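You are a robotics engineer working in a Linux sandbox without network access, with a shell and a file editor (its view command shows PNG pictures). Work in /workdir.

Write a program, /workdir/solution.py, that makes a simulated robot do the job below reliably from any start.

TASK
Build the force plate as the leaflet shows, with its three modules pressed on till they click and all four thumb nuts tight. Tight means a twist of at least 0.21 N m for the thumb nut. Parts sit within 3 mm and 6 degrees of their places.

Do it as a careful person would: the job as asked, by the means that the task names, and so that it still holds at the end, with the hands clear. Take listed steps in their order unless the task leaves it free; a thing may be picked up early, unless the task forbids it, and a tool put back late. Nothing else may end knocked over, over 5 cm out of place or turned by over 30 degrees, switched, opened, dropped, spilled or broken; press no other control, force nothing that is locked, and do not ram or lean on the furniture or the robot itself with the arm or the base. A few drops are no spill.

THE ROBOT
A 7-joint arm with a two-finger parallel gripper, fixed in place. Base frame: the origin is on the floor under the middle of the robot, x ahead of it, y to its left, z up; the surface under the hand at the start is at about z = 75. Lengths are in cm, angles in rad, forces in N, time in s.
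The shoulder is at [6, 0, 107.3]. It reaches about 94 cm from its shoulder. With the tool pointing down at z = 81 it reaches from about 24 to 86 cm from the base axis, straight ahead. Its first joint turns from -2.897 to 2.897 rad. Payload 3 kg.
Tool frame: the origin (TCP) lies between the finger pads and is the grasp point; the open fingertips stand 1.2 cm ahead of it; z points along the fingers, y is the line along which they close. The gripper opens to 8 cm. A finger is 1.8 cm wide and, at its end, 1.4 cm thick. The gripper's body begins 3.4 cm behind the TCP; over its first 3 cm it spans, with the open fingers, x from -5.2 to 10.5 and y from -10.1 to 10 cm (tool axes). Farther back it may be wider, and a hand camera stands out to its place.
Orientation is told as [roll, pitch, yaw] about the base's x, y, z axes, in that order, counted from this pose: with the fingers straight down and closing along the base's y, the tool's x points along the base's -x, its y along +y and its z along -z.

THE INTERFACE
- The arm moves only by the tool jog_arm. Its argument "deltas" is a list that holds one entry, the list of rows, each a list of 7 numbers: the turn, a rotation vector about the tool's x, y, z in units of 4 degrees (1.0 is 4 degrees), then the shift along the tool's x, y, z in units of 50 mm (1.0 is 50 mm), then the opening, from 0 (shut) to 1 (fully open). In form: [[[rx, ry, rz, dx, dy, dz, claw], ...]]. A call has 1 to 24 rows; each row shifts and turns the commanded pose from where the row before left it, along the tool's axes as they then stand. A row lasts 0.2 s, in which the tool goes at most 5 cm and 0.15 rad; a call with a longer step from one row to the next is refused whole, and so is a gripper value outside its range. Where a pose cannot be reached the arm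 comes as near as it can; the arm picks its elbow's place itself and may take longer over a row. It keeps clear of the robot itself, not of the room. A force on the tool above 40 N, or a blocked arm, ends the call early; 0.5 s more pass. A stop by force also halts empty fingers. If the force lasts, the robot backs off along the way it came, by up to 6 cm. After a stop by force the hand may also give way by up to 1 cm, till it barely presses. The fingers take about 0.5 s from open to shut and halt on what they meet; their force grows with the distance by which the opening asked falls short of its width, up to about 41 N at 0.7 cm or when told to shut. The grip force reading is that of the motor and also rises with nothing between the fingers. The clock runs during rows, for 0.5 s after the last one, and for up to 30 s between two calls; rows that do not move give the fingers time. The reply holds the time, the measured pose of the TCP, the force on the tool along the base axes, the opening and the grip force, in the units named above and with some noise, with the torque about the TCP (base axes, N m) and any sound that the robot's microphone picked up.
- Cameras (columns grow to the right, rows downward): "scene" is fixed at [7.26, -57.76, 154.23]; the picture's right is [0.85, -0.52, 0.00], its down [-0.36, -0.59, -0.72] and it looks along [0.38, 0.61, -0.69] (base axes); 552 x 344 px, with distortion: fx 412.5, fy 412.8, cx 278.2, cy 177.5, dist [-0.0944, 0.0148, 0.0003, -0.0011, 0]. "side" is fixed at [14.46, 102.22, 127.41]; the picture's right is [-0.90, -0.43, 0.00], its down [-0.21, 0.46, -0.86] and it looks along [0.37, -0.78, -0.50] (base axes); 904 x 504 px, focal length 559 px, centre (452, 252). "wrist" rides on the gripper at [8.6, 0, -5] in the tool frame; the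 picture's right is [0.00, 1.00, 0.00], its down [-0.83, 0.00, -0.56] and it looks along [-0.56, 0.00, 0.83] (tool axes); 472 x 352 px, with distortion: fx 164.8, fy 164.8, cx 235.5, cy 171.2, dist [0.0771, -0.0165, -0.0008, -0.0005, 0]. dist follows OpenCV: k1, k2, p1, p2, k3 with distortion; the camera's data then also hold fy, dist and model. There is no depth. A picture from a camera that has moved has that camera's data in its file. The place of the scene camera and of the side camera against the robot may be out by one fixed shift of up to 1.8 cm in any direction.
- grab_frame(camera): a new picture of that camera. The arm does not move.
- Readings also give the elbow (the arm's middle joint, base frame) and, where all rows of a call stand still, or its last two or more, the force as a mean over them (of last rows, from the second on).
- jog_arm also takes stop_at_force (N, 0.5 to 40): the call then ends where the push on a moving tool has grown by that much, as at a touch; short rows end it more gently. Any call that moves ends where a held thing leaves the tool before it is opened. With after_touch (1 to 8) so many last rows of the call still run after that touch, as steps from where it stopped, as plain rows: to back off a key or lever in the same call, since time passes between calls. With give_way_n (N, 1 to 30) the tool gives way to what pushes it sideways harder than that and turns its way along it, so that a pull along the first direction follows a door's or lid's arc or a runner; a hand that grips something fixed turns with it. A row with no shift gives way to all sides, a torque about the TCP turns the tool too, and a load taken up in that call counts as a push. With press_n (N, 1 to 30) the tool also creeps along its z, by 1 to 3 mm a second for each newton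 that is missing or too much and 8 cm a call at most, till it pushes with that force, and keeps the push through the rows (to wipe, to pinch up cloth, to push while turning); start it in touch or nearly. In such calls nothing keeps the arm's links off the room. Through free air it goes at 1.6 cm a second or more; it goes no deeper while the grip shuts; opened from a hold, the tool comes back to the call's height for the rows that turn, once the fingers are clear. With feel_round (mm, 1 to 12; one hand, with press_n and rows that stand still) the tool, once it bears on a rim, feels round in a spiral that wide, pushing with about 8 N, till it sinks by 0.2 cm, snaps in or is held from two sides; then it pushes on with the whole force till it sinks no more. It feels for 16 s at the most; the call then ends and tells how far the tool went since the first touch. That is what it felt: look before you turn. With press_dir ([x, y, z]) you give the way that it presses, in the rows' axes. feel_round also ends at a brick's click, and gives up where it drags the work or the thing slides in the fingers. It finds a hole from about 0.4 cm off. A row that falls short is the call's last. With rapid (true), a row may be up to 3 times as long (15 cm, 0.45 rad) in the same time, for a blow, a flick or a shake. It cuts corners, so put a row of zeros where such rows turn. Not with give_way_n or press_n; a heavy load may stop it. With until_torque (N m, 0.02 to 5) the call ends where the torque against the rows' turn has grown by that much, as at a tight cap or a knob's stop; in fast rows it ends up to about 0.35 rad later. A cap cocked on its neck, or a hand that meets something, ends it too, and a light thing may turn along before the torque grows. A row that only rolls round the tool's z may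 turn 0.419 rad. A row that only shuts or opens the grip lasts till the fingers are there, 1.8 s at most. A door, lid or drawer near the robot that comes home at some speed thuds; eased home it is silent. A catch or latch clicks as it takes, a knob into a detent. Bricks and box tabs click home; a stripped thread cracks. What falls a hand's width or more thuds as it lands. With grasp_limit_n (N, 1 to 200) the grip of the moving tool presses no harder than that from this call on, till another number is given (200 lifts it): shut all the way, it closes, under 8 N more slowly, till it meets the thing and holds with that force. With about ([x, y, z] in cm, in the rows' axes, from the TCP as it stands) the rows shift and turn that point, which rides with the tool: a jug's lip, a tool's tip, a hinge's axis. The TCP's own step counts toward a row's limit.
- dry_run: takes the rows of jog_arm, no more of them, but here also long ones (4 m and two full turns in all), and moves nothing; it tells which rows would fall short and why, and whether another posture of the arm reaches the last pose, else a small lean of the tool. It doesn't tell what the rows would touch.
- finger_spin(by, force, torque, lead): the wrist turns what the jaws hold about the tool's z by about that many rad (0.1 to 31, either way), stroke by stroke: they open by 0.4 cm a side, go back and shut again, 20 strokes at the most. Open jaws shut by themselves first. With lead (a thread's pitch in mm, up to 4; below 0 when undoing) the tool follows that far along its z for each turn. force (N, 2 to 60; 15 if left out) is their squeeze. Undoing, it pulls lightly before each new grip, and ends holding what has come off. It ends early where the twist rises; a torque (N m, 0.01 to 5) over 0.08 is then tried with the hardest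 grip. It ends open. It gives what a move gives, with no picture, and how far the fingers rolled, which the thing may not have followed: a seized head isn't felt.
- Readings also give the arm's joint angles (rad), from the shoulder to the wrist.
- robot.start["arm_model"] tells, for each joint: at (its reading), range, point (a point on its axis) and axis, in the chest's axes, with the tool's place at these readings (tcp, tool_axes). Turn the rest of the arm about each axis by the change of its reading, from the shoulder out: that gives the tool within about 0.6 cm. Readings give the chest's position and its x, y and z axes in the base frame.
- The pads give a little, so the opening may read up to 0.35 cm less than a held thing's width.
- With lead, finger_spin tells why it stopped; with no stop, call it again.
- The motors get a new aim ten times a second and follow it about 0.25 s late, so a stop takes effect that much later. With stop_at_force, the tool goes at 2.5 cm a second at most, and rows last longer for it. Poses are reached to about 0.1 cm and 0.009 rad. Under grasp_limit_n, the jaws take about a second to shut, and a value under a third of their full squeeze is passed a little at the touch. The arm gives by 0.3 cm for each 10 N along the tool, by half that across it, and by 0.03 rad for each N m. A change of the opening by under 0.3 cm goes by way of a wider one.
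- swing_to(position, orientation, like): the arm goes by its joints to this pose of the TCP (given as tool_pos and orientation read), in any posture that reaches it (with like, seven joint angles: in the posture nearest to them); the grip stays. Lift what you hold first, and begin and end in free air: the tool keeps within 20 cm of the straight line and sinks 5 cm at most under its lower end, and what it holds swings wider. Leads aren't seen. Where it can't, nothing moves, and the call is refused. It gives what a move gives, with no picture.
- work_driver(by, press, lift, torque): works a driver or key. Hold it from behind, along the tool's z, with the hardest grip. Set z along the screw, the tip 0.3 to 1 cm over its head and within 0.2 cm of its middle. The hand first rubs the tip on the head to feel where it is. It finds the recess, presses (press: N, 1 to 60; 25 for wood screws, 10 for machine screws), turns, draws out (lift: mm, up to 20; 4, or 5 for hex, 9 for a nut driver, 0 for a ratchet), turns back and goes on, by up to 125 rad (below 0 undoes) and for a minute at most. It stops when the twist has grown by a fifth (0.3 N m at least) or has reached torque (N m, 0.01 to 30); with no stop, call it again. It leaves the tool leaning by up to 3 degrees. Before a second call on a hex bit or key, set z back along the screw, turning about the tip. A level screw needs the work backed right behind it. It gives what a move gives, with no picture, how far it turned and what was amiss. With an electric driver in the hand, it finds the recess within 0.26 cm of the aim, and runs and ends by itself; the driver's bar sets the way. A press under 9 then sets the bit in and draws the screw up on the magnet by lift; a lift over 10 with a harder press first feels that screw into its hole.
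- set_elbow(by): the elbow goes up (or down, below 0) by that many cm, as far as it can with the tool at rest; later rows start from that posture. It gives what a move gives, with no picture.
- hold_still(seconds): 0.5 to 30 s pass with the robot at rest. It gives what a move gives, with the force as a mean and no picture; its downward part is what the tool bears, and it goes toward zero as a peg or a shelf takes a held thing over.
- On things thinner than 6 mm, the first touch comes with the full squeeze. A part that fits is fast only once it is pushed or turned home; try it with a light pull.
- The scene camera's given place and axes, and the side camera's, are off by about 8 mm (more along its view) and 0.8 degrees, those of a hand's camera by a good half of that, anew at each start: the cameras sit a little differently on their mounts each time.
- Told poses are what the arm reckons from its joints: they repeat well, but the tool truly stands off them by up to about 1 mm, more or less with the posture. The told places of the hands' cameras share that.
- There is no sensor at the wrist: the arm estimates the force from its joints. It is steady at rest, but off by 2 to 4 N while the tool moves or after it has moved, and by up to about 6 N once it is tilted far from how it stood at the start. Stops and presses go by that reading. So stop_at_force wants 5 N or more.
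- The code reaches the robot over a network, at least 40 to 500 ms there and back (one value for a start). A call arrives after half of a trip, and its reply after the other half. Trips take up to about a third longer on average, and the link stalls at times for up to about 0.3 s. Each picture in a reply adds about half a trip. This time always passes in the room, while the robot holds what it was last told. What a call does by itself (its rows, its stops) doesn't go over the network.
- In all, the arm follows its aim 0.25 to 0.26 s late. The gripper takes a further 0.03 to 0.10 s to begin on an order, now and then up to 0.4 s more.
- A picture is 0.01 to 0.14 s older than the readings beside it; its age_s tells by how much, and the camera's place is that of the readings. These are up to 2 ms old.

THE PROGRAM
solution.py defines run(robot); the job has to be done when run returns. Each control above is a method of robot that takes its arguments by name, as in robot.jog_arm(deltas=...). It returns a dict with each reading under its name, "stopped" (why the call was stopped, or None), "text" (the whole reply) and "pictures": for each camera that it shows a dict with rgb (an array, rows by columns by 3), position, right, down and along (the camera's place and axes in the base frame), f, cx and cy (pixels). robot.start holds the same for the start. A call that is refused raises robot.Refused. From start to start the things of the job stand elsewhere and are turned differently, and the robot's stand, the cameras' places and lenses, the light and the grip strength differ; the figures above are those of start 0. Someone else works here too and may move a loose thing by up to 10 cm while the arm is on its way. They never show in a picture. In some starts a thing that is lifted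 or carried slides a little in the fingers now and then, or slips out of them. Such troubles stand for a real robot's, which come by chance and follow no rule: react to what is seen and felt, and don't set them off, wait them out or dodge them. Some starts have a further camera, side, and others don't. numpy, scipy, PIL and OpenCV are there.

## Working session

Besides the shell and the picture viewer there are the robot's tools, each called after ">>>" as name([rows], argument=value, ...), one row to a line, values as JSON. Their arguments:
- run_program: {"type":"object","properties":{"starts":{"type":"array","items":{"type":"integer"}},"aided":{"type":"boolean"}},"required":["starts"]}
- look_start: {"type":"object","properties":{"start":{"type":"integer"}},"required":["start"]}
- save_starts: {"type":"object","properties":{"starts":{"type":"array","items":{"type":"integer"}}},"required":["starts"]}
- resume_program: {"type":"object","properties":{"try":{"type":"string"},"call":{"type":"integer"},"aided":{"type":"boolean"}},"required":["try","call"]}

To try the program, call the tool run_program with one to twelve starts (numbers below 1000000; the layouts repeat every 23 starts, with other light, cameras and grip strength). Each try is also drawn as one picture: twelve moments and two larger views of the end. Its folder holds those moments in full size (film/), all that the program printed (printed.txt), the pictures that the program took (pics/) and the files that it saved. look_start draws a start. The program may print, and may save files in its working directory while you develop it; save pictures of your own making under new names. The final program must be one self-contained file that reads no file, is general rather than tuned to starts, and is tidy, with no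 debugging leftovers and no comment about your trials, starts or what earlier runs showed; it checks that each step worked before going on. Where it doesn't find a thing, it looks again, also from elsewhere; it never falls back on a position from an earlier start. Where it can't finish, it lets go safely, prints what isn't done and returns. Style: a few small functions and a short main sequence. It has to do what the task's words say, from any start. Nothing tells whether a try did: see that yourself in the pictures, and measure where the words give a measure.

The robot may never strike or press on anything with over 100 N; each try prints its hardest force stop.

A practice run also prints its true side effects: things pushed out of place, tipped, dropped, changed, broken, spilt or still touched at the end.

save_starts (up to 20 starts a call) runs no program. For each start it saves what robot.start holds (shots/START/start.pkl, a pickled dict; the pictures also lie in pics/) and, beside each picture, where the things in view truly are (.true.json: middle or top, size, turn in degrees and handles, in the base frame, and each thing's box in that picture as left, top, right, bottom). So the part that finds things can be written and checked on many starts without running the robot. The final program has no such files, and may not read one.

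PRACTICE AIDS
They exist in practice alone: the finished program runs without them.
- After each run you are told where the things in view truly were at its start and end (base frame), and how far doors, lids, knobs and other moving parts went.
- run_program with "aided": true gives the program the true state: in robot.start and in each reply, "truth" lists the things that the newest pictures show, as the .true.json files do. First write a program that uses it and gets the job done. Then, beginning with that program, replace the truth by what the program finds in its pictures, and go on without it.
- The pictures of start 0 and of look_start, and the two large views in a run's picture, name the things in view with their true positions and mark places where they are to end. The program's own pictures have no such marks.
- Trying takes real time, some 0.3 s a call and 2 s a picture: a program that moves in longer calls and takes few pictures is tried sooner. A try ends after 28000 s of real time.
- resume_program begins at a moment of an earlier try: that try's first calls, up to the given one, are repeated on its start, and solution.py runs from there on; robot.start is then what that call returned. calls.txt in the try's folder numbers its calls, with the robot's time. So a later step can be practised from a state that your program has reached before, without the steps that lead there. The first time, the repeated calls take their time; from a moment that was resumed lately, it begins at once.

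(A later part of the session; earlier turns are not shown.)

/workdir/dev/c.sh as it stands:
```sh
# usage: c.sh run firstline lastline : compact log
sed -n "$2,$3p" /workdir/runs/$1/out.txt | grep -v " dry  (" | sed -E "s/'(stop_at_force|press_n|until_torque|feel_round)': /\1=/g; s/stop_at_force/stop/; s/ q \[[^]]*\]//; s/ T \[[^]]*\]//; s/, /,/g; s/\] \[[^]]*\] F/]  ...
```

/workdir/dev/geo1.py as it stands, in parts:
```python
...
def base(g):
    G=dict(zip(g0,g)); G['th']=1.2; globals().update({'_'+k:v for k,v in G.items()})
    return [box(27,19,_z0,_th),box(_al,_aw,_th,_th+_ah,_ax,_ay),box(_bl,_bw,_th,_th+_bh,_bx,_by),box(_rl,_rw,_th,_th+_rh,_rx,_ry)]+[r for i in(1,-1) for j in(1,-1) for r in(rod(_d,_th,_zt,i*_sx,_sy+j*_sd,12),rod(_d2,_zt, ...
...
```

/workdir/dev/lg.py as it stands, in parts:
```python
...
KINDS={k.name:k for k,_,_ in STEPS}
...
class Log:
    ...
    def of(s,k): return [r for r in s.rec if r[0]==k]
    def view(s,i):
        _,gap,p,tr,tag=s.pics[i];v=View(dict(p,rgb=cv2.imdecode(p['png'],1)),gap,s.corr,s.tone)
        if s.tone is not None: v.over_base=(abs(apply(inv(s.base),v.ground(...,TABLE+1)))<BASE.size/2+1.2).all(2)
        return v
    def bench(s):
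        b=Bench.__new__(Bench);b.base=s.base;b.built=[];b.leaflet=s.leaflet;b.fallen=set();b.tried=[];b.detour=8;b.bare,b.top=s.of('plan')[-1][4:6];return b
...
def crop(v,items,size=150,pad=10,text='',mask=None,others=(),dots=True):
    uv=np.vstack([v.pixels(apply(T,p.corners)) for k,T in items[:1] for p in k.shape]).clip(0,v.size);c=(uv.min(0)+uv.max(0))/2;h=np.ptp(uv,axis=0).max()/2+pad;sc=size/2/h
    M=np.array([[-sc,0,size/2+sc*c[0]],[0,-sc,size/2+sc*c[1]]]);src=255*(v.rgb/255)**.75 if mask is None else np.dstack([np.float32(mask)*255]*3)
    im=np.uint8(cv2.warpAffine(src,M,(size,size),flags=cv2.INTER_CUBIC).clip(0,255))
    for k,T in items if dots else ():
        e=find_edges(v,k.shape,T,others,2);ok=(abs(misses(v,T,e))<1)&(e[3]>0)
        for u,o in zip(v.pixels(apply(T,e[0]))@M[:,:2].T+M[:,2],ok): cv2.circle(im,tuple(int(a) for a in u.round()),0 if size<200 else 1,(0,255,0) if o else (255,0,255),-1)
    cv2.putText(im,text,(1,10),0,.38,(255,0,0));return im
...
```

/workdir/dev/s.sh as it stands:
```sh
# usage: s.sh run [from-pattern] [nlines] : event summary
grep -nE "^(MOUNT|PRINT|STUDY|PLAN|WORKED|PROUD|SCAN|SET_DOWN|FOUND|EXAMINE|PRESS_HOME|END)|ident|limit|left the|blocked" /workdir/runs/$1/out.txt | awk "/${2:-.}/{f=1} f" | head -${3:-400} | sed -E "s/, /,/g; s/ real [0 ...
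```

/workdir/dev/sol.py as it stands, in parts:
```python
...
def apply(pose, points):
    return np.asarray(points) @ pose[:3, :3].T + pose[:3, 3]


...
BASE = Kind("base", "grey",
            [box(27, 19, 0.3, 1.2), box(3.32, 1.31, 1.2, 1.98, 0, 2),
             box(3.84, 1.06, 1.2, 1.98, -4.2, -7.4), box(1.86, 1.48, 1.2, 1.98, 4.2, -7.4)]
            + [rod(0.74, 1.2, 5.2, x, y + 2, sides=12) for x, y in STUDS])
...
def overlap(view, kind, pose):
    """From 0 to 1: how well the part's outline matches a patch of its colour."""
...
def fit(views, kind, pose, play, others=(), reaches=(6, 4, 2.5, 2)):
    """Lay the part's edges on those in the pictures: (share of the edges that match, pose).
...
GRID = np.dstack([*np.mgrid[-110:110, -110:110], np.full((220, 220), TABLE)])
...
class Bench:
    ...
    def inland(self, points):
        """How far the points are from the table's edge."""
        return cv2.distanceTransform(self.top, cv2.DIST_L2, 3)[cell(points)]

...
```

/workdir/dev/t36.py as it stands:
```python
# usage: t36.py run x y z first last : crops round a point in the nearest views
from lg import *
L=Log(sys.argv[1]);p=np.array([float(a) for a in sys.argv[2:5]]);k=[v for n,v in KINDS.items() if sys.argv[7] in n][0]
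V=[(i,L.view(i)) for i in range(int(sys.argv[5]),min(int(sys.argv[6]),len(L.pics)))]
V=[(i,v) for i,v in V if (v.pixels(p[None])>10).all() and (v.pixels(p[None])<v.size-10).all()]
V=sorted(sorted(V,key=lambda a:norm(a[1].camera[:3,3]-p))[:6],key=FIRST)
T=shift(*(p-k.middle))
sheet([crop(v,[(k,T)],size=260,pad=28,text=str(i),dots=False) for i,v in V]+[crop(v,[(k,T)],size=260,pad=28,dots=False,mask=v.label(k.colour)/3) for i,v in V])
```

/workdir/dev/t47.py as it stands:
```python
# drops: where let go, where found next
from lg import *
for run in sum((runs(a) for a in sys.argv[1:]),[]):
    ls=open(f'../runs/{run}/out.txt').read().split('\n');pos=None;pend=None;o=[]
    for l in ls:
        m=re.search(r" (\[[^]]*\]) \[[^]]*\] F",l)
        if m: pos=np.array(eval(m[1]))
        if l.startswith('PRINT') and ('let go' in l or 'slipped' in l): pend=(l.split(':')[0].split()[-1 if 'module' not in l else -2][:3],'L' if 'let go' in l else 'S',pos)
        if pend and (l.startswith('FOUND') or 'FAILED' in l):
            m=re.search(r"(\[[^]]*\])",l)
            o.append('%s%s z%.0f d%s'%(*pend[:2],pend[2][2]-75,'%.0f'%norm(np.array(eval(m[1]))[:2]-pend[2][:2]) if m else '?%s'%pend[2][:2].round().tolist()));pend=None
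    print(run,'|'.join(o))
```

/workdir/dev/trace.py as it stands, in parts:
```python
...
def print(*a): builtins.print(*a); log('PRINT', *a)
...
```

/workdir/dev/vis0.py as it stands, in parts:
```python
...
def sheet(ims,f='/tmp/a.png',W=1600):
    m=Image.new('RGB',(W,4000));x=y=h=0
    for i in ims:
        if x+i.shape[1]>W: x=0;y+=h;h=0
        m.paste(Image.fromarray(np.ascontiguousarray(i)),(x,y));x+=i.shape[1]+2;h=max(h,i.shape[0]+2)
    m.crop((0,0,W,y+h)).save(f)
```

```bash
cd /workdir/dev; for r in 29 76 79; do n=$(grep -n "STRESS DROP batt" ../runs/025_start$r/out.txt | cut -d: -f1); bash c.sh 025_start$r $((n-3)) $((n+6)); echo; done; python t47.py 025 | cut -c1-200 | head -40
```

```text
PUT_IN 18 battery module t 2057.7 real 2491 call 1159
 #1161 10 [33.5,38.87,84.98] F [1.7,-1.3,2.0] g 5.18 19.8 
STRESS DROP battery module 6 8
 #1162 4 [29.87,44.89,84.98] F [1.6,-1.8,2.4] g 6.38 0.1 {'heard': 'thud,thud'} 
PRINT battery module: it was let go; trying again
PUT_BACK 18 t 2062.3 real 2496 call 1162
 #1163 1 [29.87,44.91,85.0] F [0.9,0.5,1.2] g 7.28 0.1 
 #1164 3 [29.87,44.93,89.99] F [-0.7,-1.7,0.7] g 7.28 0.0 
 #1165 1 [29.88,44.95,89.98] F [-0.8,-1.1,-0.3] g 7.28 0.1 

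 #1745 24 [36.88,42.09,85.12] F [0.6,-2.5,-0.3] g 5.16 35.4 
 #1746 2 [33.68,43.94,85.07] F [0.0,-2.3,-1.9] g 5.16 36.0 
STRESS DROP battery module 14 16
 #1747 4 [27.09,46.99,85.09] F [3.6,-2.3,0.8] g 6.36 0.0 
PRINT battery module: it was let go; trying again
PUT_BACK 18 t 2656.7 real 2954 call 1747
 #1748 1 [27.03,47.02,85.11] F [3.7,0.0,1.8] g 7.28 0.0 {'heard': 'thud'} 
 #1749 3 [27.04,46.98,90.16] F [0.4,-1.4,-0.7] g 7.28 0.1 
 #1750 1 [27.05,47.03,90.16] F [-0.4,-0.3,-0.5] g 7.28 0.1 

 #1393 24 [49.14,9.25,85.12] F [1.5,-1.2,0.5] g 5.21 19.5 
 #1394 10 [40.62,27.24,85.15] F [2.9,-2.4,0.0] g 5.21 19.7 
STRESS DROP battery module 18 21
 #1395 4 [45.25,30.79,85.09] F [-0.9,-0.3,-0.3] g 6.4 0.0 {'heard': 'thud'} 
PRINT battery module: it was let go; trying again
PUT_BACK 18 t 2318.0 real 2789 call 1395
 #1396 1 [45.21,30.8,85.09] F [0.6,0.0,-0.1] g 7.3 0.3 
 #1397 3 [45.18,30.79,90.03] F [0.6,1.2,1.1] g 7.3 0.1 
 #1398 1 [45.17,30.8,90.14] F [1.0,1.2,0.0] g 7.3 0.0 

025_start29 rinL z9 d8|rinS z9 d11|rinS z7 d0|plaL z10 d4|nutL z9 d6|nutL z9 d4|senL z12 d5|senL z10 d?[47.0, 40.0]|pegL z11 d7|batL z10 d?[30.0, 45.0]
025_start31 ampL z6 d3|nutL z9 d3|nutL z9 d?[36.0, 11.0]|radL z10 d13
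025_start74 rinL z9 d6|nutL z9 d15|nutS z12 d?[45.0, 46.0]|senL z11 d11|senL z11 d2|pegL z11 d7|boaL z11 d3|pieS z13 d6
025_start75 rinS z9 d4|rinL z9 d12|plaL z10 d4|nutL z9 d0|nutL z9 d6|pegL z11 d1|pegL z9 d0|boaL z11 d8|pieL z11 d7|pieS z9 d0|batL z7 d62
025_start76 ampL z9 d3|rinL z9 d4|plaL z10 d6|nutL z9 d6|nutL z9 d3|nutL z9 d6|senS z11 d17|senS z13 d15|boaL z9 d8|boaS z10 d7|pieL z11 d8|batL z10 d?[27.0, 47.0]|radL z10 d10
025_start77 ampL z6 d0|rinL z9 d?[52.0, 14.0]|nutL z9 d4|nutL z9 d1|nutL z9 d3|senL z11 d7|pegL z11 d7
025_start78 ampL z6 d4|ampS z8 d0|rinL z9 d15|nutS z6 d8|nutS z9 d19|nutL z9 d16|nutL z9 d3|senL z11 d7|pegS z11 d1|pegL z11 d10|pegL z13 d?[56.0, -7.0]|pegS z6 d2
025_start79 ampL z9 d5|rinL z9 d9|nutL z9 d9|nutL z9 d5|senL z11 d6|senL z10 d2|pegL z11 d17|pegL z13 d3|boaL z11 d3|pieL z12 d2|batL z10 d?[45.0, 31.0]
025_start80 ampS z7 d1|rinL z9 d10|nutL z9 d5|senL z11 d5|pegL z11 d7|boaL z10 d8|pieL z12 d7|batL z10 d10|batS z7 d0
025_start81 nutS z9 d17|senL z11 d4|pegL z11 d23|pegL z9 d?[67.0, 26.0]|pieL z12 d?[63.0, 36.0]
025_start82 rinS z7 d0|plaL z12 d6
025_start83 rinL z9 d7|senL z11 d5|pegL z11 d22|pegL z9 d12|pegL z9 d1|radL z6 d0
```

```bash
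cd /workdir/dev; export OMP_NUM_THREADS=1; cat t47.py; cat > t52.py <<'E'
from lg import *
ims=[]
for run,p in (('025_start29',(30,45)),('025_start76',(27,47)),('025_start79',(45,31)),('025_start31',(36,11)),('025_start74',(45,46)),('025_start82',(40,57))):
    L=Log(run);b=L.bench();print(run,b.inland(np.r_[p,75]),b.inland(b.base[:3,3]),b.inland(GRID).max())
    im=np.uint8(np.dstack([b.top*100+b.bare*100]*3));im=cv2.resize(im,None,fx=2,fy=2,interpolation=0)
    f=lambda q:np.int32((np.array(q)[...,1::-1]+110)*2)
    cv2.polylines(im,[f(apply(b.base,BASE.shape[0].corners[:4]))],True,(0,0,255));cv2.circle(im,tuple(map(int,f(p))),3,(255,0,0),-1);cv2.circle(im,tuple(map(int,f((6,0)))),5,(0,255,0),-1)
    for q in f(b.leaflet): im[min(q[1],439),min(q[0],439)]=(255,255,0)
    ims.append(im)
sheet(ims)
E
rm -f /tmp/a.png; python t52.py
```

```text
# drops: where let go, where found next
from lg import *
for run in sum((runs(a) for a in sys.argv[1:]),[]):
    ls=open(f'../runs/{run}/out.txt').read().split('\n');pos=None;pend=None;o=[]
    for l in ls:
        m=re.search(r" (\[[^]]*\]) \[[^]]*\] F",l)
        if m: pos=np.array(eval(m[1]))
        if l.startswith('PRINT') and ('let go' in l or 'slipped' in l): pend=(l.split(':')[0].split()[-1 if 'module' not in l else -2][:3],'L' if 'let go' in l else 'S',pos)
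        if pend and (l.startswith('FOUND') or 'FAILED' in l):
            m=re.search(r"(\[[^]]*\])",l)
            o.append('%s%s z%.0f d%s'%(*pend[:2],pend[2][2]-75,'%.0f'%norm(np.array(eval(m[1]))[:2]-pend[2][:2]) if m else '?%s'%pend[2][:2].round().tolist()));pend=None
    print(run,'|'.join(o))
025_start29 16.4316 23.278105 34.23251
025_start76 16.0173 22.863804 39.295414
025_start79 13.37 21.965 34.380005
025_start31 9.55 18.145 37.24501
025_start74 17.800901 24.233105 33.81821
025_start82 31.49391 22.863804 34.23251
```

View /tmp/a.png

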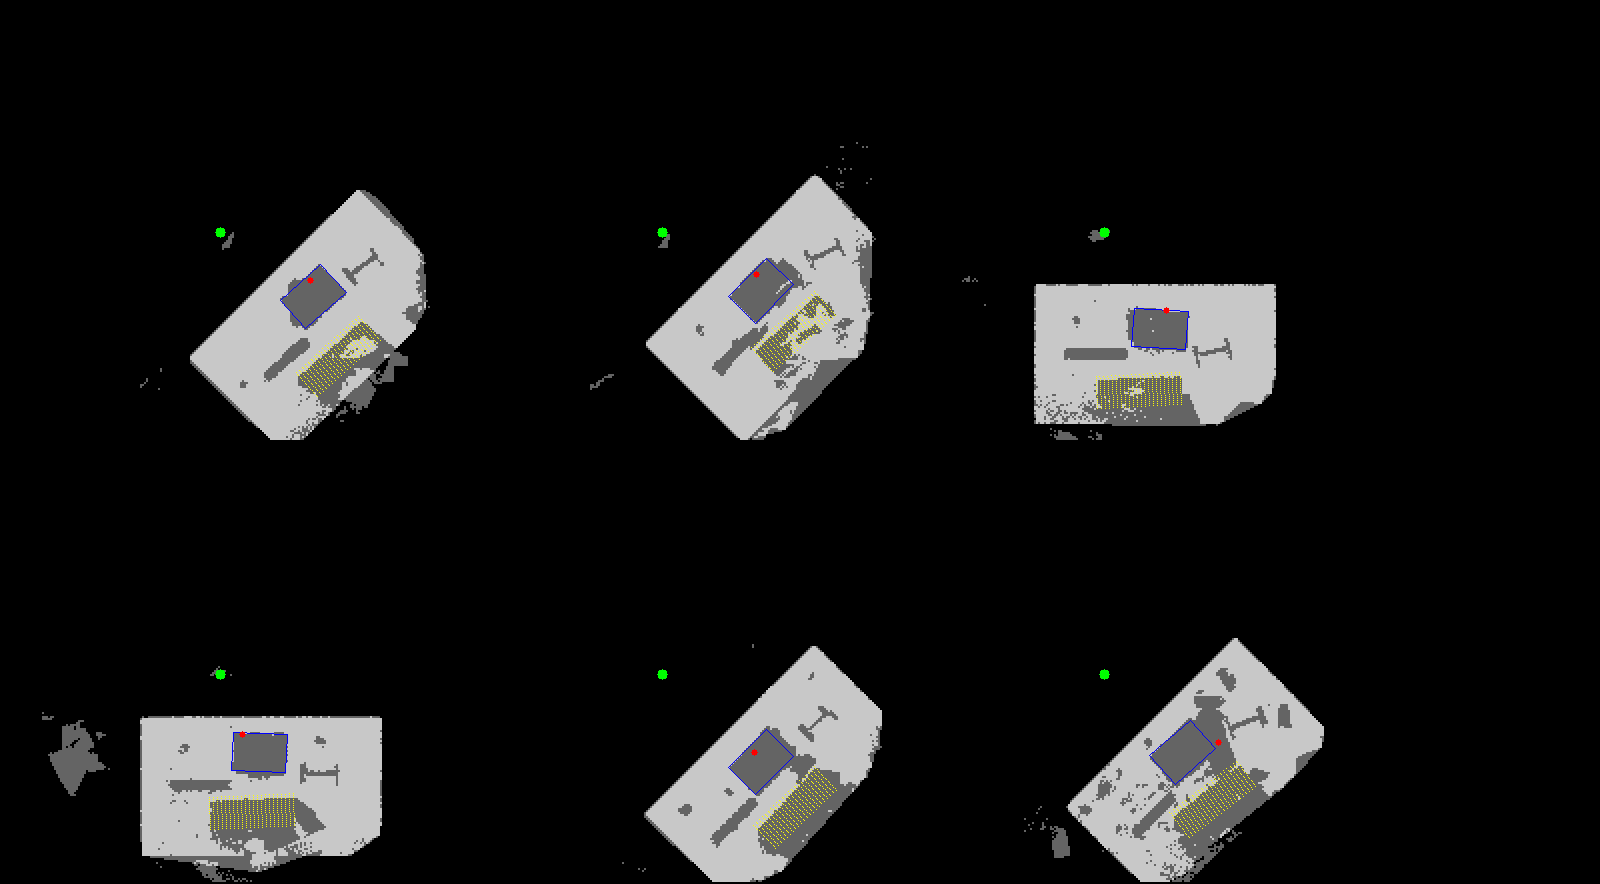

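```bash
cd /workdir/dev; export OMP_NUM_THREADS=1; python t47.py 016 017 018 019 023 | cut -c1-200 | grep S; bash s.sh 025_start74 "PRINT vibration sensor: it was let go" 22
```

```text
016_start1 rinS z6 d0
016_start26 nutS z6 d?[82.0, 28.0]
016_start29 nutS z14 d14|nutS z7 d0
016_start30 rinS z9 d?[26.0, 55.0]
016_start32 ampS z14 d?[56.0, 27.0]|ampS z14 d?[40.0, 33.0]
016_start39 nutS z7 d0
016_start46 rinS z14 d9|rinS z9 d?[61.0, 25.0]
018_start13 rinS z9 d?[57.0, 35.0]
018_start15 rinS z7 d?[75.0, 34.0]
019_start9 nutS z9 d6
019_start21 ampS z9 d8
019_start48 ampS z6 d3|nutS z7 d0|senS z8 d0
019_start49 pegS z8 d0|pegS z7 d6|radS z7 d0
019_start50 ampS z7 d1|plaS z10 d5|senS z12 d5|senS z7 d?[54.0, 36.0]|senS z12 d0|batS z7 d2
019_start69 rinS z6 d0|rinS z7 d0|nutS z9 d?[62.0, 24.0]|batS z10 d3|batS z10 d15
023_start51 nutS z7 d0|senS z8 d0
023_start63 rinS z7 d1
023_start65 rinS z9 d7|senS z11 d9|senS z7 d3|senS z11 d22
023_start70 nutS z9 d5|senS z8 d2|senS z8 d1|senS z6 d6|senS z9 d5|pegS z11 d5
023_start72 nutS z9 d1|pegS z8 d?[65.0, 47.0]|pieS z9 d1
023_start73 ampS z6 d20|rinS z9 d3|nutS z9 d?[36.0, 57.0]|nutS z11 d7|boaS z9 d8
963:PRINT vibration sensor: it was let go; trying again
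976:PROUD vibration sensor inf [0.0,0.03]
977:EXAMINE vibration sensor [46.4 58.2 75. ]
981: ident [(0.29,[49.1,65.5,77.9])]
985: ident [(0.4,[49.8,66.2,75.9])]
999:STUDY vibration sensor 5 score 0.21 [48.66,68.93,76.07] [-180.0,87.0,113.3] low 0.04
1000:FOUND vibration sensor [48.66,68.93,76.07] [-180.0,87.0,113.3]
1002:PLAN vibration sensor 30 cost 12.8 [57.7,80.5,76.7,145.4,-3.2,-9.9] open 8.0 STAGE
1006:PRINT vibration sensor: it is no longer where it was; trying again
1011:EXAMINE vibration sensor [49. 68. 75.]
1015: ident [(0.46,[49.8,66.2,75.9])]
1029:STUDY vibration sensor 5 score 0.24 [48.61,68.96,76.16] [180.0,87.0,113.6] low 0.13
1030:FOUND vibration sensor [48.61,68.96,76.16] [180.0,87.0,113.6]
1032:PLAN vibration sensor 40 cost 11.4 [57.0,79.9,76.7,146.3,-3.0,-10.0] open 5.8 STAGE
1036:PRINT vibration sensor: it is no longer where it was; trying again
1041:EXAMINE vibration sensor [49.4 67. 75. ]
1045: ident [(0.53,[49.8,66.2,75.9])]
1059:STUDY vibration sensor 5 score 0.25 [48.69,68.89,76.09] [-180.0,87.0,113.1] low 0.06
1060:FOUND vibration sensor [48.69,68.89,76.09] [-180.0,87.0,113.1]
1062:PLAN vibration sensor 24 cost 12.7 [57.6,80.5,76.7,145.2,-3.2,-9.9] open 8.0 STAGE
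1066:PRINT vibration sensor: it is no longer where it was; trying again
1071:EXAMINE vibration sensor [49. 68. 75.]
```

```bash
cd /workdir/dev; export OMP_NUM_THREADS=1; cat > t53.py <<'E'
# usage: run kind study-index : all views of a study plus the following close view
from lg import *
L=Log(sys.argv[1]);ims=[]
R=[r for r in L.of('study') if sys.argv[2] in r[3]];print(len(R))
for j in eval(sys.argv[3]):
    _,i,n,name,g,f,(s,T)=R[j];k=KINDS[name]
    for m in range(6):
        v=L.view(i+m);ims.append(crop(v,[(k,T)],size=260,pad=int(sys.argv[4]),text='%d: %d o%.2f e%.2f'%(j,i+m,overlap(v,k,T),fit([v],k,T,[.03]*6,reaches=(2,))[0])))
sheet(ims)
E
rm -f /tmp/a.png; python t53.py 025_start74 sensor "[0,1]" 25
```

```text
16
```

View /tmp/a.png

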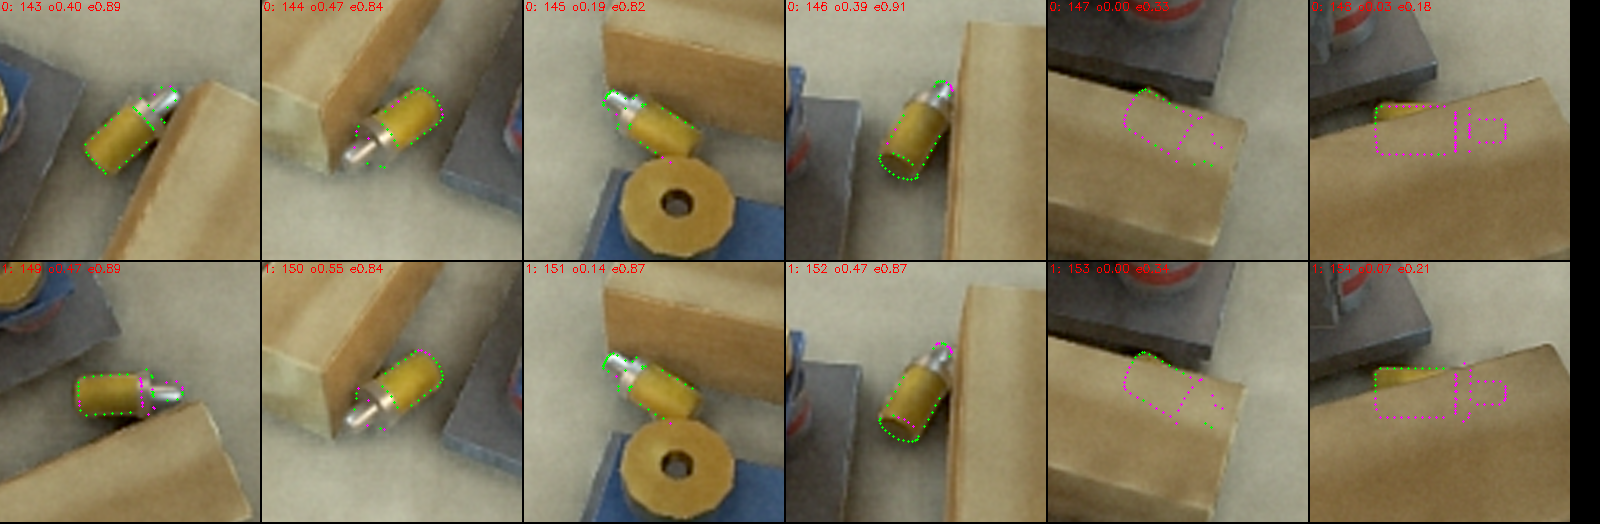

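```bash
cd /workdir/dev; export OMP_NUM_THREADS=1; grep -n PRINT ../runs/025_start76/out.txt | cut -c1-90 | sed -n '7,32p'; bash s.sh 025_start76 "PRINT vibration sensor: it slipped" 60 | cut -c1-130
```

```text
1017:PRINT thumb nut: it was let go; trying again
1062:PRINT thumb nut: something is in the way of the fingers; trying again
1093:PRINT thumb nut: something is in the way of the fingers; trying again
1339:PRINT vibration sensor: it slipped out of the fingers; trying again
1419:PRINT vibration sensor: it slipped out of the fingers; trying again
1653:PRINT FAILED 11 vibration sensor no vibration sensor was found
1844:PRINT backing board: it was let go; trying again
1886:PRINT backing board: it slipped out of the fingers; trying again
1925:PRINT backing board: the fingers did not get a good hold; trying again
1960:PRINT backing board: the fingers did not get a good hold; trying again
1996:PRINT backing board: the fingers did not get a good hold; trying again
2022:PRINT backing board: it is out of reach; trying again
2053:PRINT backing board: it is out of reach; trying again
2084:PRINT backing board: it is out of reach; trying again
2115:PRINT backing board: it is out of reach; trying again
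2146:PRINT backing board: it is out of reach; trying again
2177:PRINT backing board: it is out of reach; trying again
2208:PRINT backing board: it is out of reach; trying again
2239:PRINT backing board: it is out of reach; trying again
2270:PRINT backing board: it is out of reach; trying again
2271:PRINT FAILED 16 backing board the backing board could not be put in place
2297:PRINT pine test piece: it was let go; trying again
2355:PRINT pine test piece: it is not seen in its place; trying again
2416:PRINT battery module: it was let go; trying again
2558:PRINT FAILED 18 battery module no battery module was found
2588:PRINT radio module: it was let go; trying again
1339:PRINT vibration sensor: it slipped out of the fingers; trying again
1344:EXAMINE vibration sensor [63.8 37. 75. ]
1348: ident [(0.76,[77.1,33.1,75.9])]
1352: ident [(0.77,[77.0,33.1,75.9])]
1366:STUDY vibration sensor 5 score 0.67 [79.34,31.31,76.1] [-180.0,87.0,-37.3] low 0.07
1367:FOUND vibration sensor [79.34,31.31,76.1] [-180.0,87.0,-37.3]
1369:PLAN vibration sensor 197 cost 3.8 [24.4,78.7,76.7,28.5,2.1,-10.2] open 5.8 STAGE
1377:SET_DOWN 10 t 1669.5 call 1019
1388:EXAMINE vibration sensor [61.3 8.2 75. ]
1392: ident [(0.76,[60.6,8.8,75.9])]
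1405:STUDY vibration sensor 5 score 0.69 [62.0,6.19,76.07] [180.0,87.0,-62.0] low 0.05
1406:FOUND vibration sensor [62.0,6.19,76.07] [180.0,87.0,-62.0]
1408:PLAN vibration sensor 1518 cost 11.6 [9.5,55.2,76.6,86.6,-49.9,3.0] open 4.3 
1418: #1050 24 1733.1 [50.28,38.7,87.62] [-0.756,-0.054,0.948] F [-3.3,1.6,1.1] stopped in row 24: the held thing left the tool {'
1419:PRINT vibration sensor: it slipped out of the fingers; trying again
1424:EXAMINE vibration sensor [50.4 38.5 75. ]
1431: ident [(0.68,[52.9,53.7,77.9]),(0.09,[58.3,35.8,77.9])]
1435: ident [(0.79,[53.0,53.7,77.9]),(0.33,[60.4,36.2,77.9])]
1449:STUDY vibration sensor 5 score 0.82 [52.93,53.76,75.02] [0.0,0.0,-125.9] low 0.02
1450:FOUND vibration sensor [52.93,53.76,75.02] [0.0,0.0,-125.9]
1452:PLAN vibration sensor 16 cost 0.9 [48.9,71.4,78.3,-9.8,0.0,-0.0] open 3.2 
1469:WORKED vibration sensor 0.03 [0.01,0.02,-0.03,0.18,0.14,0.13]
1474:PROUD vibration sensor -0.03 [0.69,0.33]
1475:MOUNT 11 vibration sensor t 1787.7 call 1089
1476:EXAMINE vibration sensor [52.9 53.8 77.9]
1480: ident [(0.14,[59.9,37.3,77.9])]
1481:FOUND vibration sensor None
1482:EXAMINE vibration sensor [73.5 35.3 77.9]
1486: ident []
1487:FOUND vibration sensor None
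1488:EXAMINE vibration sensor [54.4 18.2 77.9]
1492: ident [(0.23,[59.7,32.4,77.9]),(0.19,[59.8,35.2,75.9])]
1496: ident []
1497:FOUND vibration sensor None
1498:EXAMINE vibration sensor [84.5 27.2 77.9]
1502: ident []
1503:FOUND vibration sensor None
1504:EXAMINE vibration sensor [50.9 8. 77.9]
1508: ident []
1509:FOUND vibration sensor None
1510:SCAN 0.0
1544:EXAMINE vibration sensor [60.1 35. 76.3]
1549: ident []
1550:FOUND vibration sensor None
1551:SCAN 0.5
1591:EXAMINE vibration sensor [60. 35.2 76.3]
1596: ident []
1597:FOUND vibration sensor None
1598:EXAMINE vibration sensor [59.4 85.7 75.9]
1599:FOUND vibration sensor None
1600:EXAMINE vibration sensor [58. 83. 77.9]
1601:FOUND vibration sensor None
1602:SCAN 0.25
1642:EXAMINE vibration sensor [67.9 70.1 76.3]
1643:FOUND vibration sensor None
1644:EXAMINE vibration sensor [51.8 86.6 77.9]
1645:FOUND vibration sensor None
1646:EXAMINE vibration sensor [60.1 35.1 76.3]
1651: ident []
1652:FOUND vibration sensor None
```

```bash
cd /workdir/dev; export OMP_NUM_THREADS=1; sed -n '1494,1496p;1547,1549p;1594,1596p' ../runs/025_start76/out.txt | grep PIC; rm -f /tmp/a.png; python t36.py 025_start76 60.3 35.3 77 195 290 sensor
```

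```text
 #1101 PIC 210 (0.7s)
 #1144 PIC 224 (0.5s)
 #1187 PIC 238 (0.7s)
```

View /tmp/a.png

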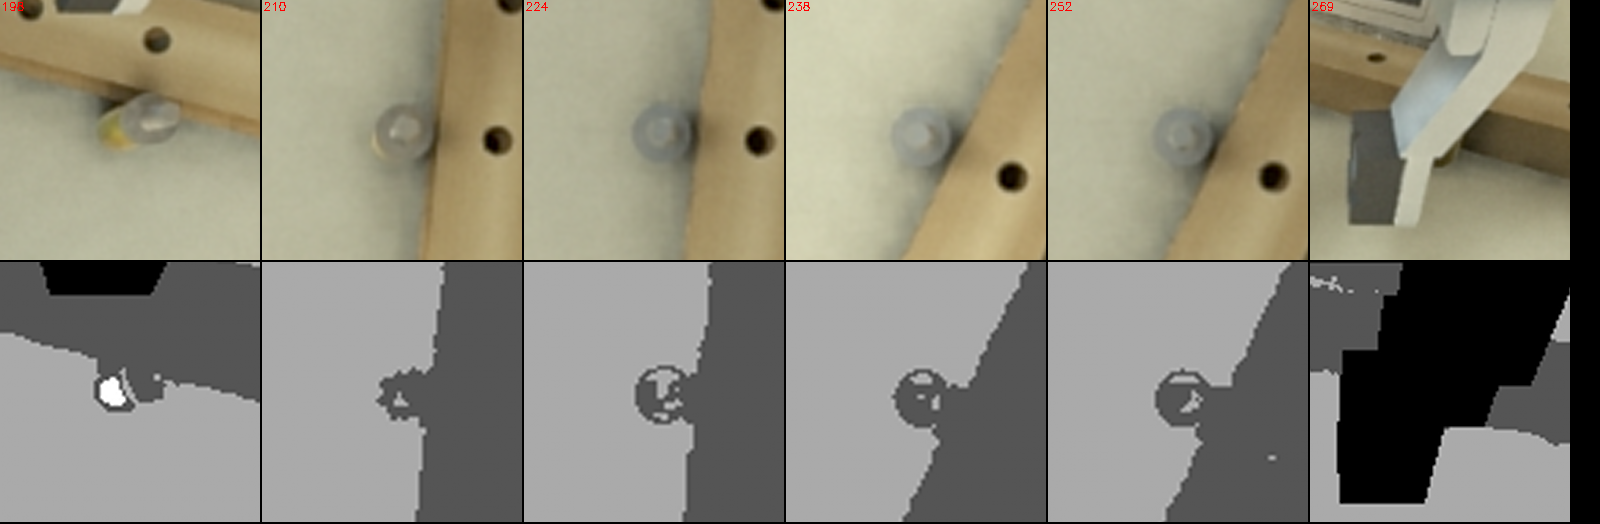

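```bash
cd /workdir/dev; export OMP_NUM_THREADS=1; bash c.sh 025_start76 1905 2023 | grep -E "STUDY|PLAN|PRINT|short|stop=|g [0-7]" | cut -c1-140; rm -f /tmp/a.png; python t53.py 025_start76 board "[1,2,4]" 15
```

```text
STUDY backing board 5 score 0.89 [22.52,63.72,75.08] [0.4,-0.1,-150.1] low 0.05
PLAN backing board 16 cost [75.5,65.8,77.2,133.8,-13.0,-0.9] open 6.3 
 #1399 11 [22.54,63.78,81.75] F [0.3,-3.1,2.0] g 6.3 0.0 
 #1401 10 {stop=10} [22.53,63.67,77.23] F [-1.0,-1.9,1.8] g 6.3 0.0 
 short 0.02
 #1402 1 [22.56,63.75,77.55] F [-0.9,-1.1,5.5] g 0.0 25.2 
 #1403 1 [22.55,63.74,77.58] F [0.1,-2.2,0.6] g 6.32 0.1 
 #1404 5 [22.5,63.69,81.38] F [-1.1,-0.2,1.2] g 6.32 0.1 
PRINT backing board: the fingers did not get a good hold; trying again
 #1405 1 [22.51,63.69,81.38] F [-1.1,0.1,1.0] g 7.2 0.1 
 #1406 3 [22.43,63.67,86.41] F [0.3,0.4,-1.2] g 7.2 0.0 
 #1407 2 [22.44,63.67,88.96] F [-1.0,-0.2,0.8] g 7.2 0.0 
STUDY backing board 5 score 0.85 [23.64,61.73,75.05] [0.9,-0.0,-148.8] low 0.01
PLAN backing board 2 cost [74.1,64.2,77.3,135.9,-20.1,-8.4] open 5.5 
 #1425 8 [23.62,61.81,81.77] F [-0.7,-1.7,1.7] g 5.5 0.1 
 #1427 10 {stop=10} [23.67,61.76,77.26] F [1.4,-0.3,1.6] g 5.5 0.1 
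 short 0.00
 #1428 1 [23.21,62.08,77.71] F [-4.6,2.7,6.9] g 0.0 28.4 
 #1429 1 [23.22,62.19,78.06] F [0.8,0.4,8.5] g 5.56 0.0 
 #1430 5 [24.02,61.31,80.95] F [0.6,-1.8,0.5] g 5.56 0.1 
PRINT backing board: the fingers did not get a good hold; trying again
 #1431 1 [24.01,61.31,80.94] F [0.1,-1.3,-0.4] g 6.46 0.0 
 #1432 3 [24.07,61.31,85.88] F [0.3,-0.6,1.1] g 6.46 0.0 
 #1433 2 [24.09,61.33,89.01] F [-0.3,-0.6,0.9] g 6.46 0.1 
 #1435 3 [20.38,59.99,88.22] F [0.3,-0.8,1.0] g 7.96 0.0 
 #1438 24 [18.87,62.01,88.94] F [3.6,-0.9,-1.2] g 7.96 0.1 
 #1439 6 [18.57,62.41,84.89] F [2.8,-1.5,-0.4] g 7.96 0.3 
 #1442 13 [22.76,57.47,84.88] F [-0.5,-0.7,1.4] g 7.96 0.1 
 #1445 13 [28.28,60.63,84.87] F [1.1,-0.8,1.1] g 7.96 0.0 
 #1448 13 [26.07,66.61,84.87] F [0.0,-0.8,0.8] g 7.96 0.1 
STUDY backing board 5 score 0.89 [23.56,62.37,75.04] [-0.5,0.2,46.5] low 0.00
PLAN backing board 5 cost [74.3,64.8,77.4,-28.8,-15.7,-2.9] open 5.7 
 #1451 24 [23.88,63.03,89.03] F [1.4,0.1,1.3] g 5.66 0.1 
 #1452 6 [23.59,62.37,81.92] F [2.0,0.0,1.2] g 5.66 0.0 
 #1454 10 {stop=10} [23.59,62.29,77.32] F [0.0,-1.3,1.2] g 5.66 0.1 
 short -0.10
 #1455 1 [23.36,62.47,77.62] F [-3.6,2.0,5.4] g 0.0 26.7 
 #1456 1 [23.39,62.46,77.66] F [0.3,-1.1,2.6] g 5.72 0.0 
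 #1457 5 [23.89,62.25,81.59] F [-0.4,-0.6,-0.8] g 5.72 0.1 
PRINT backing board: the fingers did not get a good hold; trying again
 #1458 1 [23.89,62.25,81.58] F [0.3,-1.0,-0.8] g 6.6 0.0 
 #1459 3 [23.88,62.27,86.57] F [-0.9,-1.7,0.7] g 6.6 0.1 
 #1460 2 [23.87,62.29,89.01] F [2.4,-2.4,-1.7] g 6.6 0.1 
STUDY backing board 5 score 0.59 [24.88,61.3,75.15] [2.9,-0.3,-134.7] low 0.01
PLAN NONE backing board
PRINT backing board: it is out of reach; trying again
13
```

View /tmp/a.png

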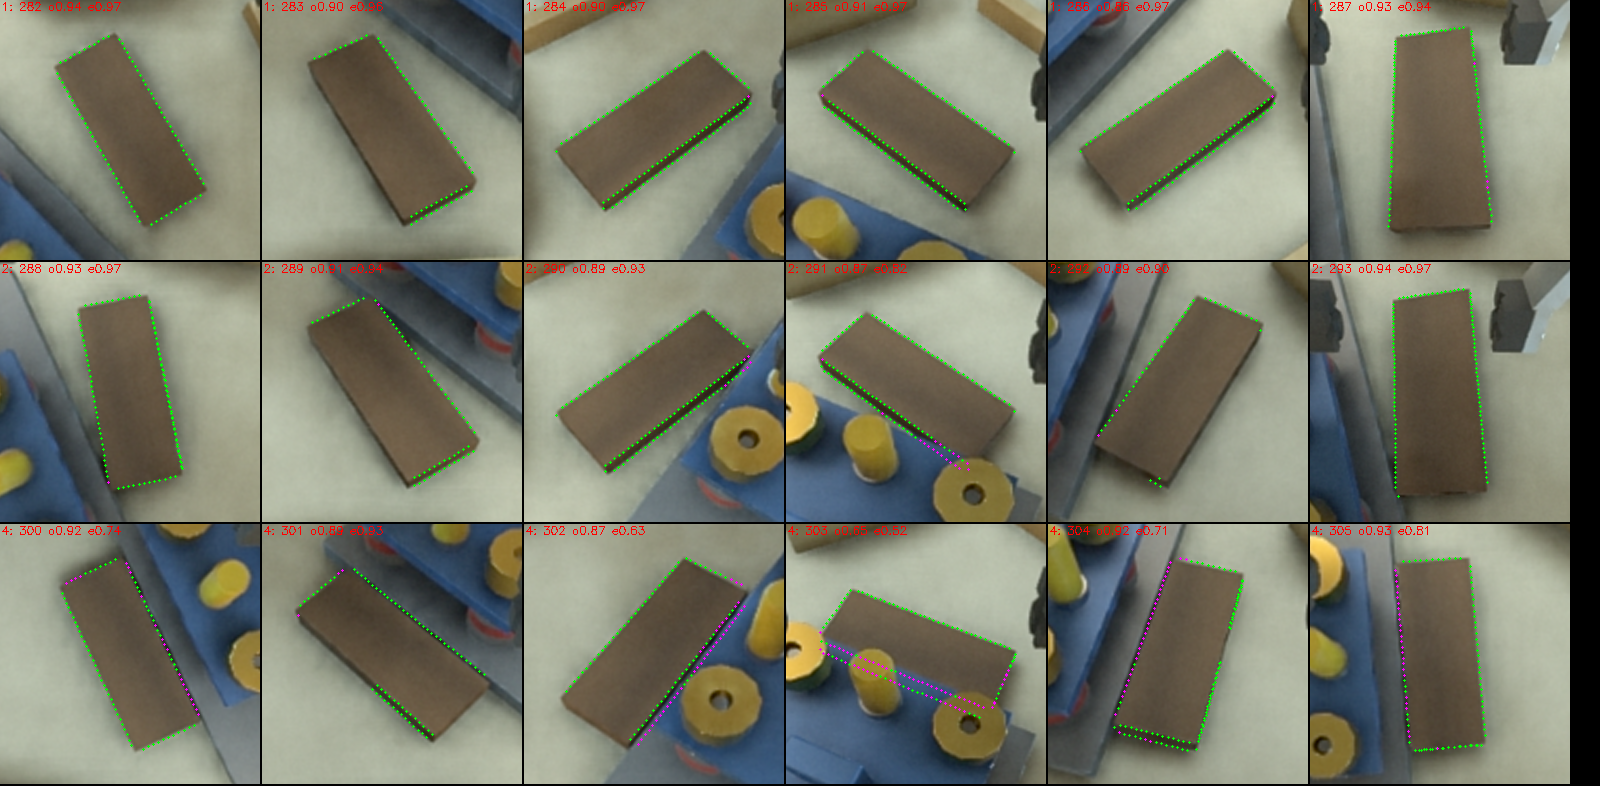

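```bash
cd /workdir/dev; export OMP_NUM_THREADS=1; bash s.sh 025_start82 "PRINT deck plate: it was let go" 14 | cut -c1-140; rm -f /tmp/a.png; python t53.py 025_start82 deck "[0]" 15
```

```text
321:PRINT deck plate: it was let go; trying again
330:EXAMINE deck plate [37.2 51.6 75. ]
334: ident [(0.91,[40.7,56.5,77.9])]
338: ident [(0.42,[42.5,56.7,76.0])]
352:STUDY deck plate 5 score 0.89 [40.73,56.36,77.63] [-26.9,-0.0,21.0] low -0.00
353:FOUND deck plate [40.73,56.36,77.63] [-26.9,-0.0,21.0]
355:PLAN NONE deck plate
356:PRINT deck plate: it is out of reach; trying again
365:EXAMINE deck plate [45. 61. 75.]
369: ident [(0.39,[43.7,57.0,75.5])]
373: ident [(0.44,[42.6,56.7,75.4])]
387:STUDY deck plate 5 score 0.89 [40.74,56.35,77.65] [-26.9,-0.1,21.0] low 0.01
388:FOUND deck plate [40.74,56.35,77.65] [-26.9,-0.1,21.0]
390:PLAN NONE deck plate
13
```

View /tmp/a.png

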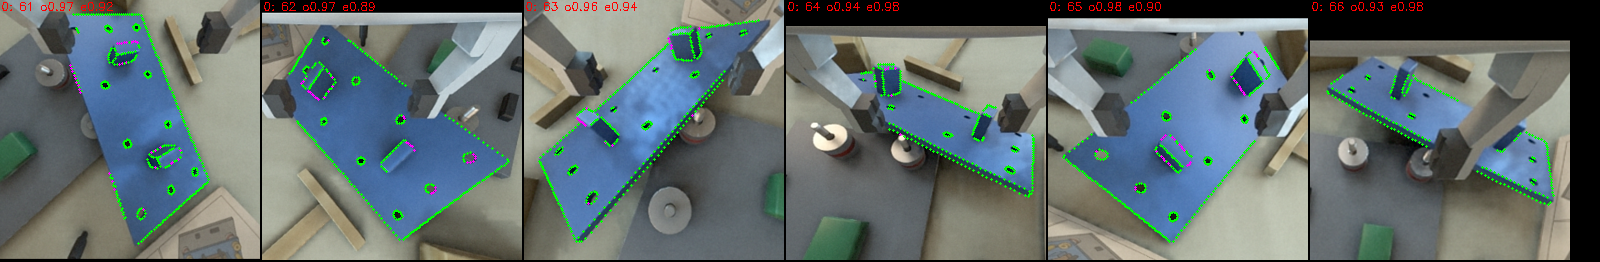

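```bash
cd /workdir/dev; for r in 29 75 78 79 82 77; do f=../runs/025_start$r/out.txt; for n in $(grep -nE "passed its limit|'out of reach|blocked" $f | cut -d: -f1); do echo "== $r $(head -$n $f | grep -E '^(APPROACH|PUT_IN|SET_DOWN|TIGHTEN|PRESS_HOME|PUT_BACK|EXAMINE|START_THREAD)' | tail -1 | cut -c1-40)"; bash c.sh 025_start$r $((n-2)) $n | cut -c1-150; done; done
```

```text
== 75 PRESS_HOME 18 battery module t 2092.4 re
 #1164 4 {stop=7} [29.77,44.75,80.35] F [-1.4,0.2,1.1] g 0.0 25.8 
 short -0.05
 #1165 4 {press_n=28} [29.78,44.76,78.28] F [0.0,1.2,1.5] g 0.0 0.0 @ 4: the force on the tool passed its limit at 40 N (the readings are from after t
== 78 TIGHTEN 9 thumb nut t 1485.9 real 1748 c
 #968 1 [62.43,15.62,80.85] F [-0.5,0.2,-0.9] g 3.77 0.1 
 #969 1 [62.41,15.65,80.86] F [-0.6,1.8,-1.0] g 2.92 27.9 
 #970 17 {until_torque=0.26} [62.34,15.61,80.86] F [-0.1,0.2,-0.5] g 2.85 27.8 @ 3: the force on the tool passed its limit at 40 N (the readings are f
== 79 EXAMINE pine test piece [56.5 28.  75. ]
 ident [(0.41,[55.5,28.3,81.2])]
 #1343 22 [53.11,32.51,87.57] F [1.9,-0.2,1.1] g 7.99 0.0 @ 22: the force on the tool passed its limit at 40 N (the readings are from after the stop) 
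== 82 PUT_IN 0 amplifier module t 80.8 real 79
 #84 4 {press_n=9} [46.65,40.71,78.07] F [-0.3,-1.0,8.5] g 4.94 21.3 
 #85 1 [46.65,40.71,78.07] F [2.0,1.4,2.0] g 4.94 20.5 
 #86 4 {press_n=24} [46.65,40.72,77.68] F [1.2,-0.2,1.0] g 4.94 20.9 @ 3: the force on the tool passed its limit at 40 N (the readings are from after 
== 77 APPROACH 9 thumb nut t 1566.1 real 1782 
PLAN thumb nut 129 cost [23.6,27.4,76.5,10.9,0.0,0.0] open 4.5 
 #880 24 [31.25,11.06,89.01] F [-0.3,0.6,0.2] g 4.48 0.0 {'out of reach,approached as far as the arm can': "row 24 (row 24: the arm would meet the rob
```

```bash
cd /workdir/dev; export OMP_NUM_THREADS=1; n=$(grep -n "#1343 " ../runs/025_start79/out.txt | cut -d: -f1); sed -n "$((n-6)),$((n+2))p" ../runs/025_start79/out.txt | cut -c1-200; bash s.sh 025_start79 "PRINT pine test piece: the arm was" 10; grep "#880 " ../runs/025_start77/out.txt | cut -c150-500; rm -f /tmp/a.png; python t53.py 025_start79 pine "[0]" 15
```

```text
EXAMINE pine test piece [56.5 28.  75. ] real 2718
 #1339 dry  (0.3s)
 #1340 5  2245.4 [57.18, 31.85, 88.23] [-0.002, 0.525, 1.396] F [0.3, 1.5, 1.7] T [-0.48, 0.25, 0.22] g 7.99 0.0 q [0.0, 1.7, -0.4, 1.3, -0.6]   (1.1s)
 #1341 PIC 260 (0.8s)
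  ident [(0.41, [55.5, 28.3, 81.2])]
 #1342 dry  (0.3s)
 #1343 22  2251.2 [53.11, 32.51, 87.57] [0.004, 0.265, -1.05] F [1.9, -0.2, 1.1] T [-0.31, 0.24, -0.16] g 7.99 0.0 q [-0.1, 2.1, 0.5, 0.7, 1.2] stopped in row 22: the force on the tool passed its limi
PRINT pine test piece: the arm was stopped on its way; trying again
PUT_BACK 17  t 2251.2 real 2724 call 1343
1847:PRINT pine test piece: the arm was stopped on its way; trying again
1852:EXAMINE pine test piece [53.1 32.6 75. ]
1856: ident [(0.35,[56.3,28.6,81.2]),(0.04,[53.6,29.9,84.6]),(0.02,[34.9,28.2,80.8])]
1860: ident [(0.72,[55.9,28.9,82.7])]
1873:STUDY pine test piece 5 score 0.74 [55.71,29.22,81.0] [1.4,-8.2,96.6] low 1.15
1874:FOUND pine test piece [55.71,29.22,81.0] [1.4,-8.2,96.6]
1876:PLAN pine test piece 26 cost 0.0 [30.0,57.6,84.2,66.8,0.5,1.2] open 6.0 
1894:WORKED pine test piece -0.04 [-0.02,0.0,0.03,0.02,0.13,-0.12]
1899:PROUD pine test piece -0.08 [0.97,0.83]
1900:MOUNT 18 battery module t 2293.1 call 1379
'out of reach, approached as far as the arm can': "row 24 (row 24: the arm would meet the robot's body; short by 0.2 cm and 0.122 rad)"} (4.2s)
1
```

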